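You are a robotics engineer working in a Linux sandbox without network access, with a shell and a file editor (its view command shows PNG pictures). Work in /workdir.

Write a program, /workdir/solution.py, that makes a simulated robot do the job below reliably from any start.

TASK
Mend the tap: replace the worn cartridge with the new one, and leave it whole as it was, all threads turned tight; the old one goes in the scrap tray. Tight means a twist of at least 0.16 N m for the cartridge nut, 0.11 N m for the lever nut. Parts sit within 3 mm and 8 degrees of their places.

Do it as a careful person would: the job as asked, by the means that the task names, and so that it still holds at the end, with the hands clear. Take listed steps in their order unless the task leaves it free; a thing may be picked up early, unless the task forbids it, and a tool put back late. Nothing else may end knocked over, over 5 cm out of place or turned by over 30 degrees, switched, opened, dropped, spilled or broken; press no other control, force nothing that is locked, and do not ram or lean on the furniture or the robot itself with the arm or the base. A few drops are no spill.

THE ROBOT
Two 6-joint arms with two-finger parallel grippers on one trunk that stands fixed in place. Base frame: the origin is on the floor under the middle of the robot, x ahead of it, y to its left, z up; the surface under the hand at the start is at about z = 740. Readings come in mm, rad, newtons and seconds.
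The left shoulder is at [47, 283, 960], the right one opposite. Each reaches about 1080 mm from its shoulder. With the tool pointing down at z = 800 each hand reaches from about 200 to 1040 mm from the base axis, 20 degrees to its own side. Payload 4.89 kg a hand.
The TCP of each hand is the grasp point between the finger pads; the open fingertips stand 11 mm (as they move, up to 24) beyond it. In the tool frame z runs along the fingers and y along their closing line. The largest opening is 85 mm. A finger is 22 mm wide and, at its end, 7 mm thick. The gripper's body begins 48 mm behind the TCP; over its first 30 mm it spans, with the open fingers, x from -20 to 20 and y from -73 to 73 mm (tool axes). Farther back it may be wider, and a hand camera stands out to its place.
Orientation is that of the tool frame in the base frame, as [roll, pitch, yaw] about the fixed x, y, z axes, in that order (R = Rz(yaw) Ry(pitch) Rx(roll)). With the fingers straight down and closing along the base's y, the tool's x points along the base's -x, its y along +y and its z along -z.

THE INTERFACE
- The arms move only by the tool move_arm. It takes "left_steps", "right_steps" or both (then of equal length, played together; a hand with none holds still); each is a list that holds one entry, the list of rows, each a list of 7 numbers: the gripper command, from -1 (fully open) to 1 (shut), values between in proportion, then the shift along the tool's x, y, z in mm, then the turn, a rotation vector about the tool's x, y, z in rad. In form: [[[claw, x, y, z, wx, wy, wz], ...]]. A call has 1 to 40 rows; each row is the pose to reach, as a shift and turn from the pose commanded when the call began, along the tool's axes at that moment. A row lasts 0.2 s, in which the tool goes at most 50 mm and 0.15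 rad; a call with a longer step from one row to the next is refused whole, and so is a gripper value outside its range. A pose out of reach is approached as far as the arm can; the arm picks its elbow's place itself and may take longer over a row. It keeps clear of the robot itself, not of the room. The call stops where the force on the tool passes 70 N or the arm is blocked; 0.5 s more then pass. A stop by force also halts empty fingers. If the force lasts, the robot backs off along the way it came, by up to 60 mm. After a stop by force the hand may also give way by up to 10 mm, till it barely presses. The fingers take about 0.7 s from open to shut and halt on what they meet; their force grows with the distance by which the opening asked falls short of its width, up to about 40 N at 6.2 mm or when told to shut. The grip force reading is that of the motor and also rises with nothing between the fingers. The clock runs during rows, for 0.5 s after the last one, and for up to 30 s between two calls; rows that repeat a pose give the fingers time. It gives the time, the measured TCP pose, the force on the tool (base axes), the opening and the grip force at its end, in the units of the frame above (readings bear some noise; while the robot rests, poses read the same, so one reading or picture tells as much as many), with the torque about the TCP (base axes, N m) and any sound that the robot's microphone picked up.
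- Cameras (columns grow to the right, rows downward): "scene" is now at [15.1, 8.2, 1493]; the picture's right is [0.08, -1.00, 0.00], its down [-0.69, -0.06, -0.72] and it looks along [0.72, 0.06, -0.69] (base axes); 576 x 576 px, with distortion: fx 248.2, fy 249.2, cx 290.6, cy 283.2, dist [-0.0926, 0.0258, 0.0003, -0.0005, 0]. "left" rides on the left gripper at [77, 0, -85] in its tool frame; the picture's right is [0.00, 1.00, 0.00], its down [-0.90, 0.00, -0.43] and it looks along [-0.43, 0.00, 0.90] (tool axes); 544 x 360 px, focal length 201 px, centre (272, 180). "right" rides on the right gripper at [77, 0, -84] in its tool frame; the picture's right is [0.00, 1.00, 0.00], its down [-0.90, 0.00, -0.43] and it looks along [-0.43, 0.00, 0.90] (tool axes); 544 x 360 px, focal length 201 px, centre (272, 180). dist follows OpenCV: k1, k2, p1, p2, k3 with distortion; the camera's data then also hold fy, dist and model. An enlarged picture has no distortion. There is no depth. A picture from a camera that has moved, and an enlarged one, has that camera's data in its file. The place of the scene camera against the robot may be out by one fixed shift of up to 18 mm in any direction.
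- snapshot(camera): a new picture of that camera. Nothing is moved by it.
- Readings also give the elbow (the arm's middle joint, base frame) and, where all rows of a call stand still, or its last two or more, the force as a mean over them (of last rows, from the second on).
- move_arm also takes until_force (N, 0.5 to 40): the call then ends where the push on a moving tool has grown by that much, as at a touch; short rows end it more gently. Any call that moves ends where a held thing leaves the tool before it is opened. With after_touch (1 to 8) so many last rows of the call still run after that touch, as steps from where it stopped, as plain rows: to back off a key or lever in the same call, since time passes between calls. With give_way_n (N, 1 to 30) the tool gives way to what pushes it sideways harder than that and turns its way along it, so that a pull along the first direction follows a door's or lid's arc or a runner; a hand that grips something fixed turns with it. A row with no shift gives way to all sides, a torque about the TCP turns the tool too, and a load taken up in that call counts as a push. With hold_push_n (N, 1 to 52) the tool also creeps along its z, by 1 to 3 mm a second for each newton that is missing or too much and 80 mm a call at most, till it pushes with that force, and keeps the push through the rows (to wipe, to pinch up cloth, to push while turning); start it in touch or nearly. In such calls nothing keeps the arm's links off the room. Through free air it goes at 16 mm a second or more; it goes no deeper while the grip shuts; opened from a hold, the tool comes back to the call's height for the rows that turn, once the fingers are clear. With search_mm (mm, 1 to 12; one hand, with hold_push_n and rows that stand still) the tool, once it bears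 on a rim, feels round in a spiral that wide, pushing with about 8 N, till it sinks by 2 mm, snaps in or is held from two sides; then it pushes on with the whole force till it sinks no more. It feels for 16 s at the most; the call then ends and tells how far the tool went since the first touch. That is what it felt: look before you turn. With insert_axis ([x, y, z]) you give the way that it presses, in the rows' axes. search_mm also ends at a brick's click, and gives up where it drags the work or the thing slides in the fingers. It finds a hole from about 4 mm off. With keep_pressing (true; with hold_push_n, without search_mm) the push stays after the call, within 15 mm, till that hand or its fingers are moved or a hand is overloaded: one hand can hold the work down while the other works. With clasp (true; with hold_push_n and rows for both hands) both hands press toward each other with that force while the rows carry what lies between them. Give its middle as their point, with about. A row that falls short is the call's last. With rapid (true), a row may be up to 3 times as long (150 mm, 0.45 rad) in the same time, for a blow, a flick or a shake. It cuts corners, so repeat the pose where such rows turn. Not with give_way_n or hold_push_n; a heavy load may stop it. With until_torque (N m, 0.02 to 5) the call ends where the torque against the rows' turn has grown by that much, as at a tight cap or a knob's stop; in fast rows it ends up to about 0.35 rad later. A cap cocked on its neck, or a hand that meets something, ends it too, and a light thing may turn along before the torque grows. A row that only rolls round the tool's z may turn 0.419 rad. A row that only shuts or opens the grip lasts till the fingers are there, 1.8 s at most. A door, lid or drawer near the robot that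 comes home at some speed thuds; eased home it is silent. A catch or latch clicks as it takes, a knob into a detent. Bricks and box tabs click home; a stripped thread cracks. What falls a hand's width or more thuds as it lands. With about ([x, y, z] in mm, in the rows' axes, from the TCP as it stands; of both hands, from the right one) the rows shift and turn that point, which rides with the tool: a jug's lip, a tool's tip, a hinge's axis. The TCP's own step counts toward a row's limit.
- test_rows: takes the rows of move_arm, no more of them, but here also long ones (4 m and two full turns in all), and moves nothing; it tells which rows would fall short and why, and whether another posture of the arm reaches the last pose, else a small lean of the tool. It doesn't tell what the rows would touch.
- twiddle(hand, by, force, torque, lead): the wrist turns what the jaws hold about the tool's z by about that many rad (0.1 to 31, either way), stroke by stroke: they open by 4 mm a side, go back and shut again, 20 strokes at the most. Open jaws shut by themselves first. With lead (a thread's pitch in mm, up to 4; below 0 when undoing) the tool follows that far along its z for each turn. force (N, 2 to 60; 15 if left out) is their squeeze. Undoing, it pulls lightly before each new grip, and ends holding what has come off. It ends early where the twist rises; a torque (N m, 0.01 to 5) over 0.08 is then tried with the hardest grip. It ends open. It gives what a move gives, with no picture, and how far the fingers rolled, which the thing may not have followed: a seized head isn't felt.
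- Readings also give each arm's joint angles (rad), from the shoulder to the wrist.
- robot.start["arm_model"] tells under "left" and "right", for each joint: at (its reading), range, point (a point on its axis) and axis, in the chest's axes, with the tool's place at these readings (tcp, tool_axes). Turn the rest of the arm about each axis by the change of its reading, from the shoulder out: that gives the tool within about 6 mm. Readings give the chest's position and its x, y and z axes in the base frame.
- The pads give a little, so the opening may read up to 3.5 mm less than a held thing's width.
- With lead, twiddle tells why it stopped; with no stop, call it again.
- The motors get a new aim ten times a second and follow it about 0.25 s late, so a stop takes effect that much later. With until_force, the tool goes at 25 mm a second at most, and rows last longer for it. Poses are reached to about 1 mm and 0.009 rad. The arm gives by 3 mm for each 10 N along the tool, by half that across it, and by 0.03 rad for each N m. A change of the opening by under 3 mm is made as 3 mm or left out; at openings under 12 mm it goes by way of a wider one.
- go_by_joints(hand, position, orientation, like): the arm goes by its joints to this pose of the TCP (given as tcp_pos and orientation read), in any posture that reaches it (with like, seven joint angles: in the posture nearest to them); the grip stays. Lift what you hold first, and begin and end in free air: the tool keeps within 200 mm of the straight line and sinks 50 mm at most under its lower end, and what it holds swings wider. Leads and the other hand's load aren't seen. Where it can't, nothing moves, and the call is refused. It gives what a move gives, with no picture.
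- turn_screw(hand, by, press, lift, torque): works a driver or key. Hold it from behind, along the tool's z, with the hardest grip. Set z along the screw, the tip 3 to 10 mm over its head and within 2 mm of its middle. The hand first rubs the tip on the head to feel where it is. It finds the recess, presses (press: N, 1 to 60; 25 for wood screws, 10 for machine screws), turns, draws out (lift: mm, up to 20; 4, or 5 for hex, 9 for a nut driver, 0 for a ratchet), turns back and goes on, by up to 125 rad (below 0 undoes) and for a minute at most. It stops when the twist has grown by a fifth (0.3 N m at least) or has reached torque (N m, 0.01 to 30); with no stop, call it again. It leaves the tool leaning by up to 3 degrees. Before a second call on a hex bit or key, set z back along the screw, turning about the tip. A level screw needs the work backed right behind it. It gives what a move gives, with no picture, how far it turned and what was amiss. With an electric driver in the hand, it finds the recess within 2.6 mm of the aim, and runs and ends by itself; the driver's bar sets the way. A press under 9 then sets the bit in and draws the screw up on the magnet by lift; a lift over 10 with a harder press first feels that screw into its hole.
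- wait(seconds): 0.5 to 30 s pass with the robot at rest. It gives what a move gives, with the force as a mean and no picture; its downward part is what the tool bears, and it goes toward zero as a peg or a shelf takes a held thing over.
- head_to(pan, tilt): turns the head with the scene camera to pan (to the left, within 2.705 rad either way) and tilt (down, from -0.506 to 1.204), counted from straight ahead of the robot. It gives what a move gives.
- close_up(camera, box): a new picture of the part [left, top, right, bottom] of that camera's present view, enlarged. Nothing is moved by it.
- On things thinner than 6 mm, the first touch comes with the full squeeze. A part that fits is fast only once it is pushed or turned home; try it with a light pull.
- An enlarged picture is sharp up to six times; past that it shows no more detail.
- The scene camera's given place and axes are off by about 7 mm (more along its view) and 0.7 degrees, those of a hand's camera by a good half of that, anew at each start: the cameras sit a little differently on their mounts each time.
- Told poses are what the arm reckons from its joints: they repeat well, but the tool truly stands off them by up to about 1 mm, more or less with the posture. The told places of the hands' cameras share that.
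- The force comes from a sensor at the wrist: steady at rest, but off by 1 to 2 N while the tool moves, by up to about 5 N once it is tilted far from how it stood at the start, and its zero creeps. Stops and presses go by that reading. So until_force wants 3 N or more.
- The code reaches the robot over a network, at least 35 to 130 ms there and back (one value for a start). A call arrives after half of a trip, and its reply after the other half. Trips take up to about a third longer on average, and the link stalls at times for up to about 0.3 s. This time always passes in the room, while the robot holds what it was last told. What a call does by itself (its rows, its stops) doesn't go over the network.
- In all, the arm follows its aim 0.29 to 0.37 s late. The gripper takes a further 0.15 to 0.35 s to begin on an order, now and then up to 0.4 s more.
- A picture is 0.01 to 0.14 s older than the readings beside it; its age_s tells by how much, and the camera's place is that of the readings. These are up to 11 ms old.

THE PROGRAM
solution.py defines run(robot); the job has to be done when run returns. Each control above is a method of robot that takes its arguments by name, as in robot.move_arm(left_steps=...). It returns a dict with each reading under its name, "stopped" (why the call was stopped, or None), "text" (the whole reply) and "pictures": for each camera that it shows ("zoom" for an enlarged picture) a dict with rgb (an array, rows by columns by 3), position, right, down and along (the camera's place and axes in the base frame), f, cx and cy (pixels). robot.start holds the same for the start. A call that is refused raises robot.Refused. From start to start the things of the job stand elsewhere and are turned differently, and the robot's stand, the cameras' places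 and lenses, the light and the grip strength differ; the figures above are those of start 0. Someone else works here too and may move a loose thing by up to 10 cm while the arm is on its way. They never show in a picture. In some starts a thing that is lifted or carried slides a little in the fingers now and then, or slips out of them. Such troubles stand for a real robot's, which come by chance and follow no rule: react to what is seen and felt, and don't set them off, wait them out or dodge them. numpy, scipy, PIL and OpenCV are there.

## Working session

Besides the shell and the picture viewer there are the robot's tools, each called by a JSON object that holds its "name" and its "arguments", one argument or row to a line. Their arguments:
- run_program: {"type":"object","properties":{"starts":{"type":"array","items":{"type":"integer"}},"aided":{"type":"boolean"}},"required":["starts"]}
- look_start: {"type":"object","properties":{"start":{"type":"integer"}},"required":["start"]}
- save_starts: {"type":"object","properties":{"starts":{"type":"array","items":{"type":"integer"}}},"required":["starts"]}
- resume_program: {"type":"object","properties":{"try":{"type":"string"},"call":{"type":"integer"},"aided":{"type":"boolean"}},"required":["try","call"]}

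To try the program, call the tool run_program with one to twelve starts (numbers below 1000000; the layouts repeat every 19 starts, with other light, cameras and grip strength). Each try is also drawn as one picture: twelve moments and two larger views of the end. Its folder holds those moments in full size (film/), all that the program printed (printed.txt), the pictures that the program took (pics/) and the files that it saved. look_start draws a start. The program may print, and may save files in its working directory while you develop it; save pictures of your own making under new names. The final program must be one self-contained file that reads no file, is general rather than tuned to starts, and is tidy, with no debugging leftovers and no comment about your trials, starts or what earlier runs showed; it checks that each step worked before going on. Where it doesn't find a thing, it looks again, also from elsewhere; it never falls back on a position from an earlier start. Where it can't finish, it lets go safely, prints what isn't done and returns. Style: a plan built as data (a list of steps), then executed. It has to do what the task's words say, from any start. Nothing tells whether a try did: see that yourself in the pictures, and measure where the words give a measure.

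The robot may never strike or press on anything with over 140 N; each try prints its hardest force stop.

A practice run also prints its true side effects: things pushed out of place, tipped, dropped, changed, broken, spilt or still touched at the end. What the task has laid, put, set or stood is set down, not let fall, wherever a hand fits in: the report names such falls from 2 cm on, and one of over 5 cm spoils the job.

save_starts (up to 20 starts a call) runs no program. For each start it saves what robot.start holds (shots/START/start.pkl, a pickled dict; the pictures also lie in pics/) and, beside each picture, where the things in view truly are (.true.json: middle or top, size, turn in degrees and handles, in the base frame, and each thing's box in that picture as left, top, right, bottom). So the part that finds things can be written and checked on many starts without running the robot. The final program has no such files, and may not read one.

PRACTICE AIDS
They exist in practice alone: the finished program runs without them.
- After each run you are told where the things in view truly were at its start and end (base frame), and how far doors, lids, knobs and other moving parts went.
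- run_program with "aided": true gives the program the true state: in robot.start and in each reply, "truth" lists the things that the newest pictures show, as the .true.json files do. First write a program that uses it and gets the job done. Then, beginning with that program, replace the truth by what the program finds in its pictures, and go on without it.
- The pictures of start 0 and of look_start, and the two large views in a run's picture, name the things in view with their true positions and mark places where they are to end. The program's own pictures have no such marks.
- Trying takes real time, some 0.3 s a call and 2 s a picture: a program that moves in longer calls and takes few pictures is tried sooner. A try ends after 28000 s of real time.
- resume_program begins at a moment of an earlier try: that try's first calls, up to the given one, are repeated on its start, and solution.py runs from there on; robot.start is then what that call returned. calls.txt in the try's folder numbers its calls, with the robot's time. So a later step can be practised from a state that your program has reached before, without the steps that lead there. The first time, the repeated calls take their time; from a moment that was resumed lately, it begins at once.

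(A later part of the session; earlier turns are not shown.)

View /workdir/runs/059_start163/film.png

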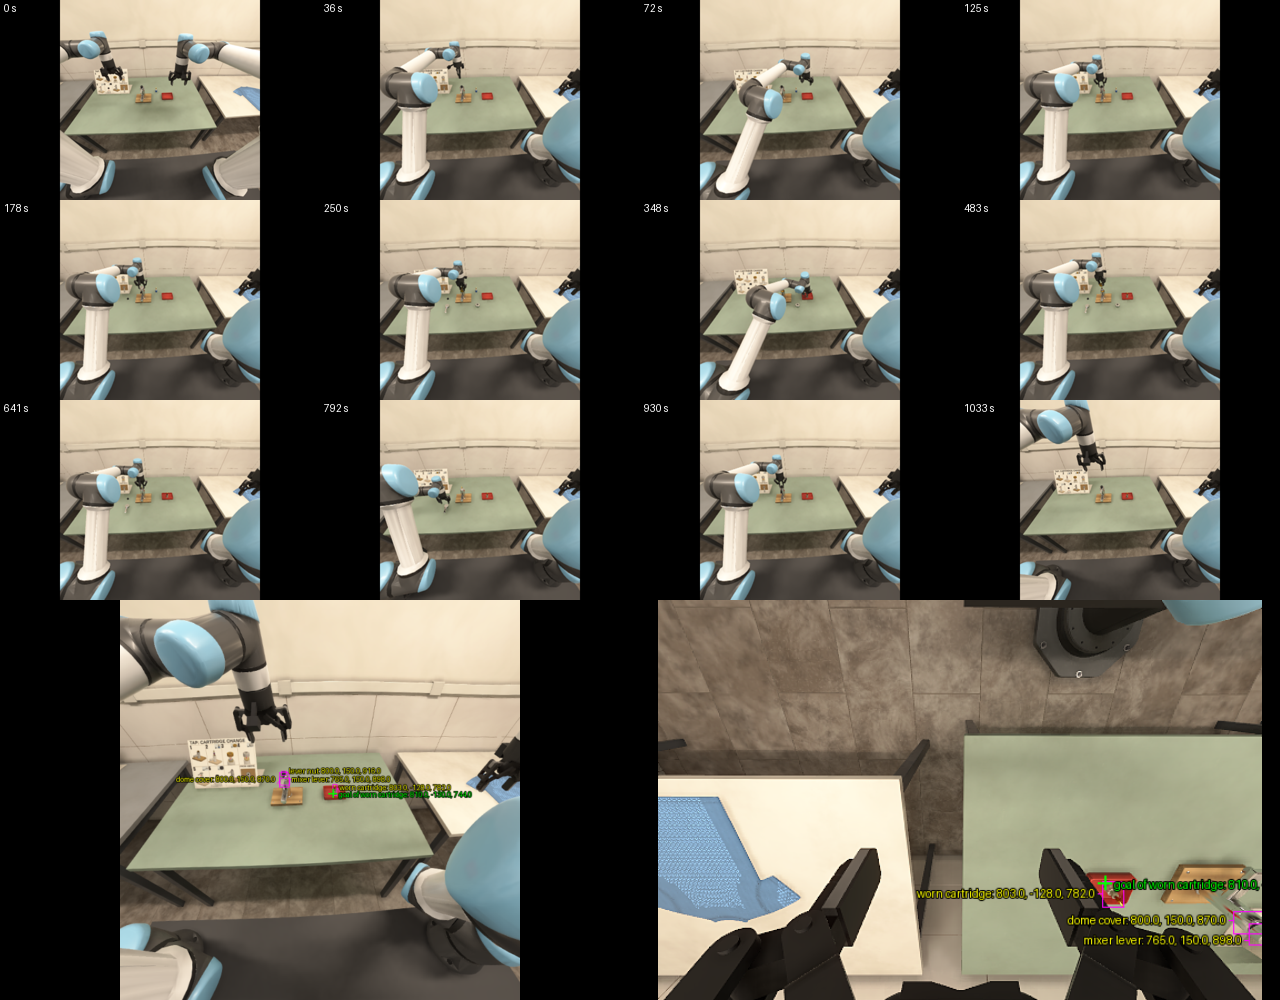

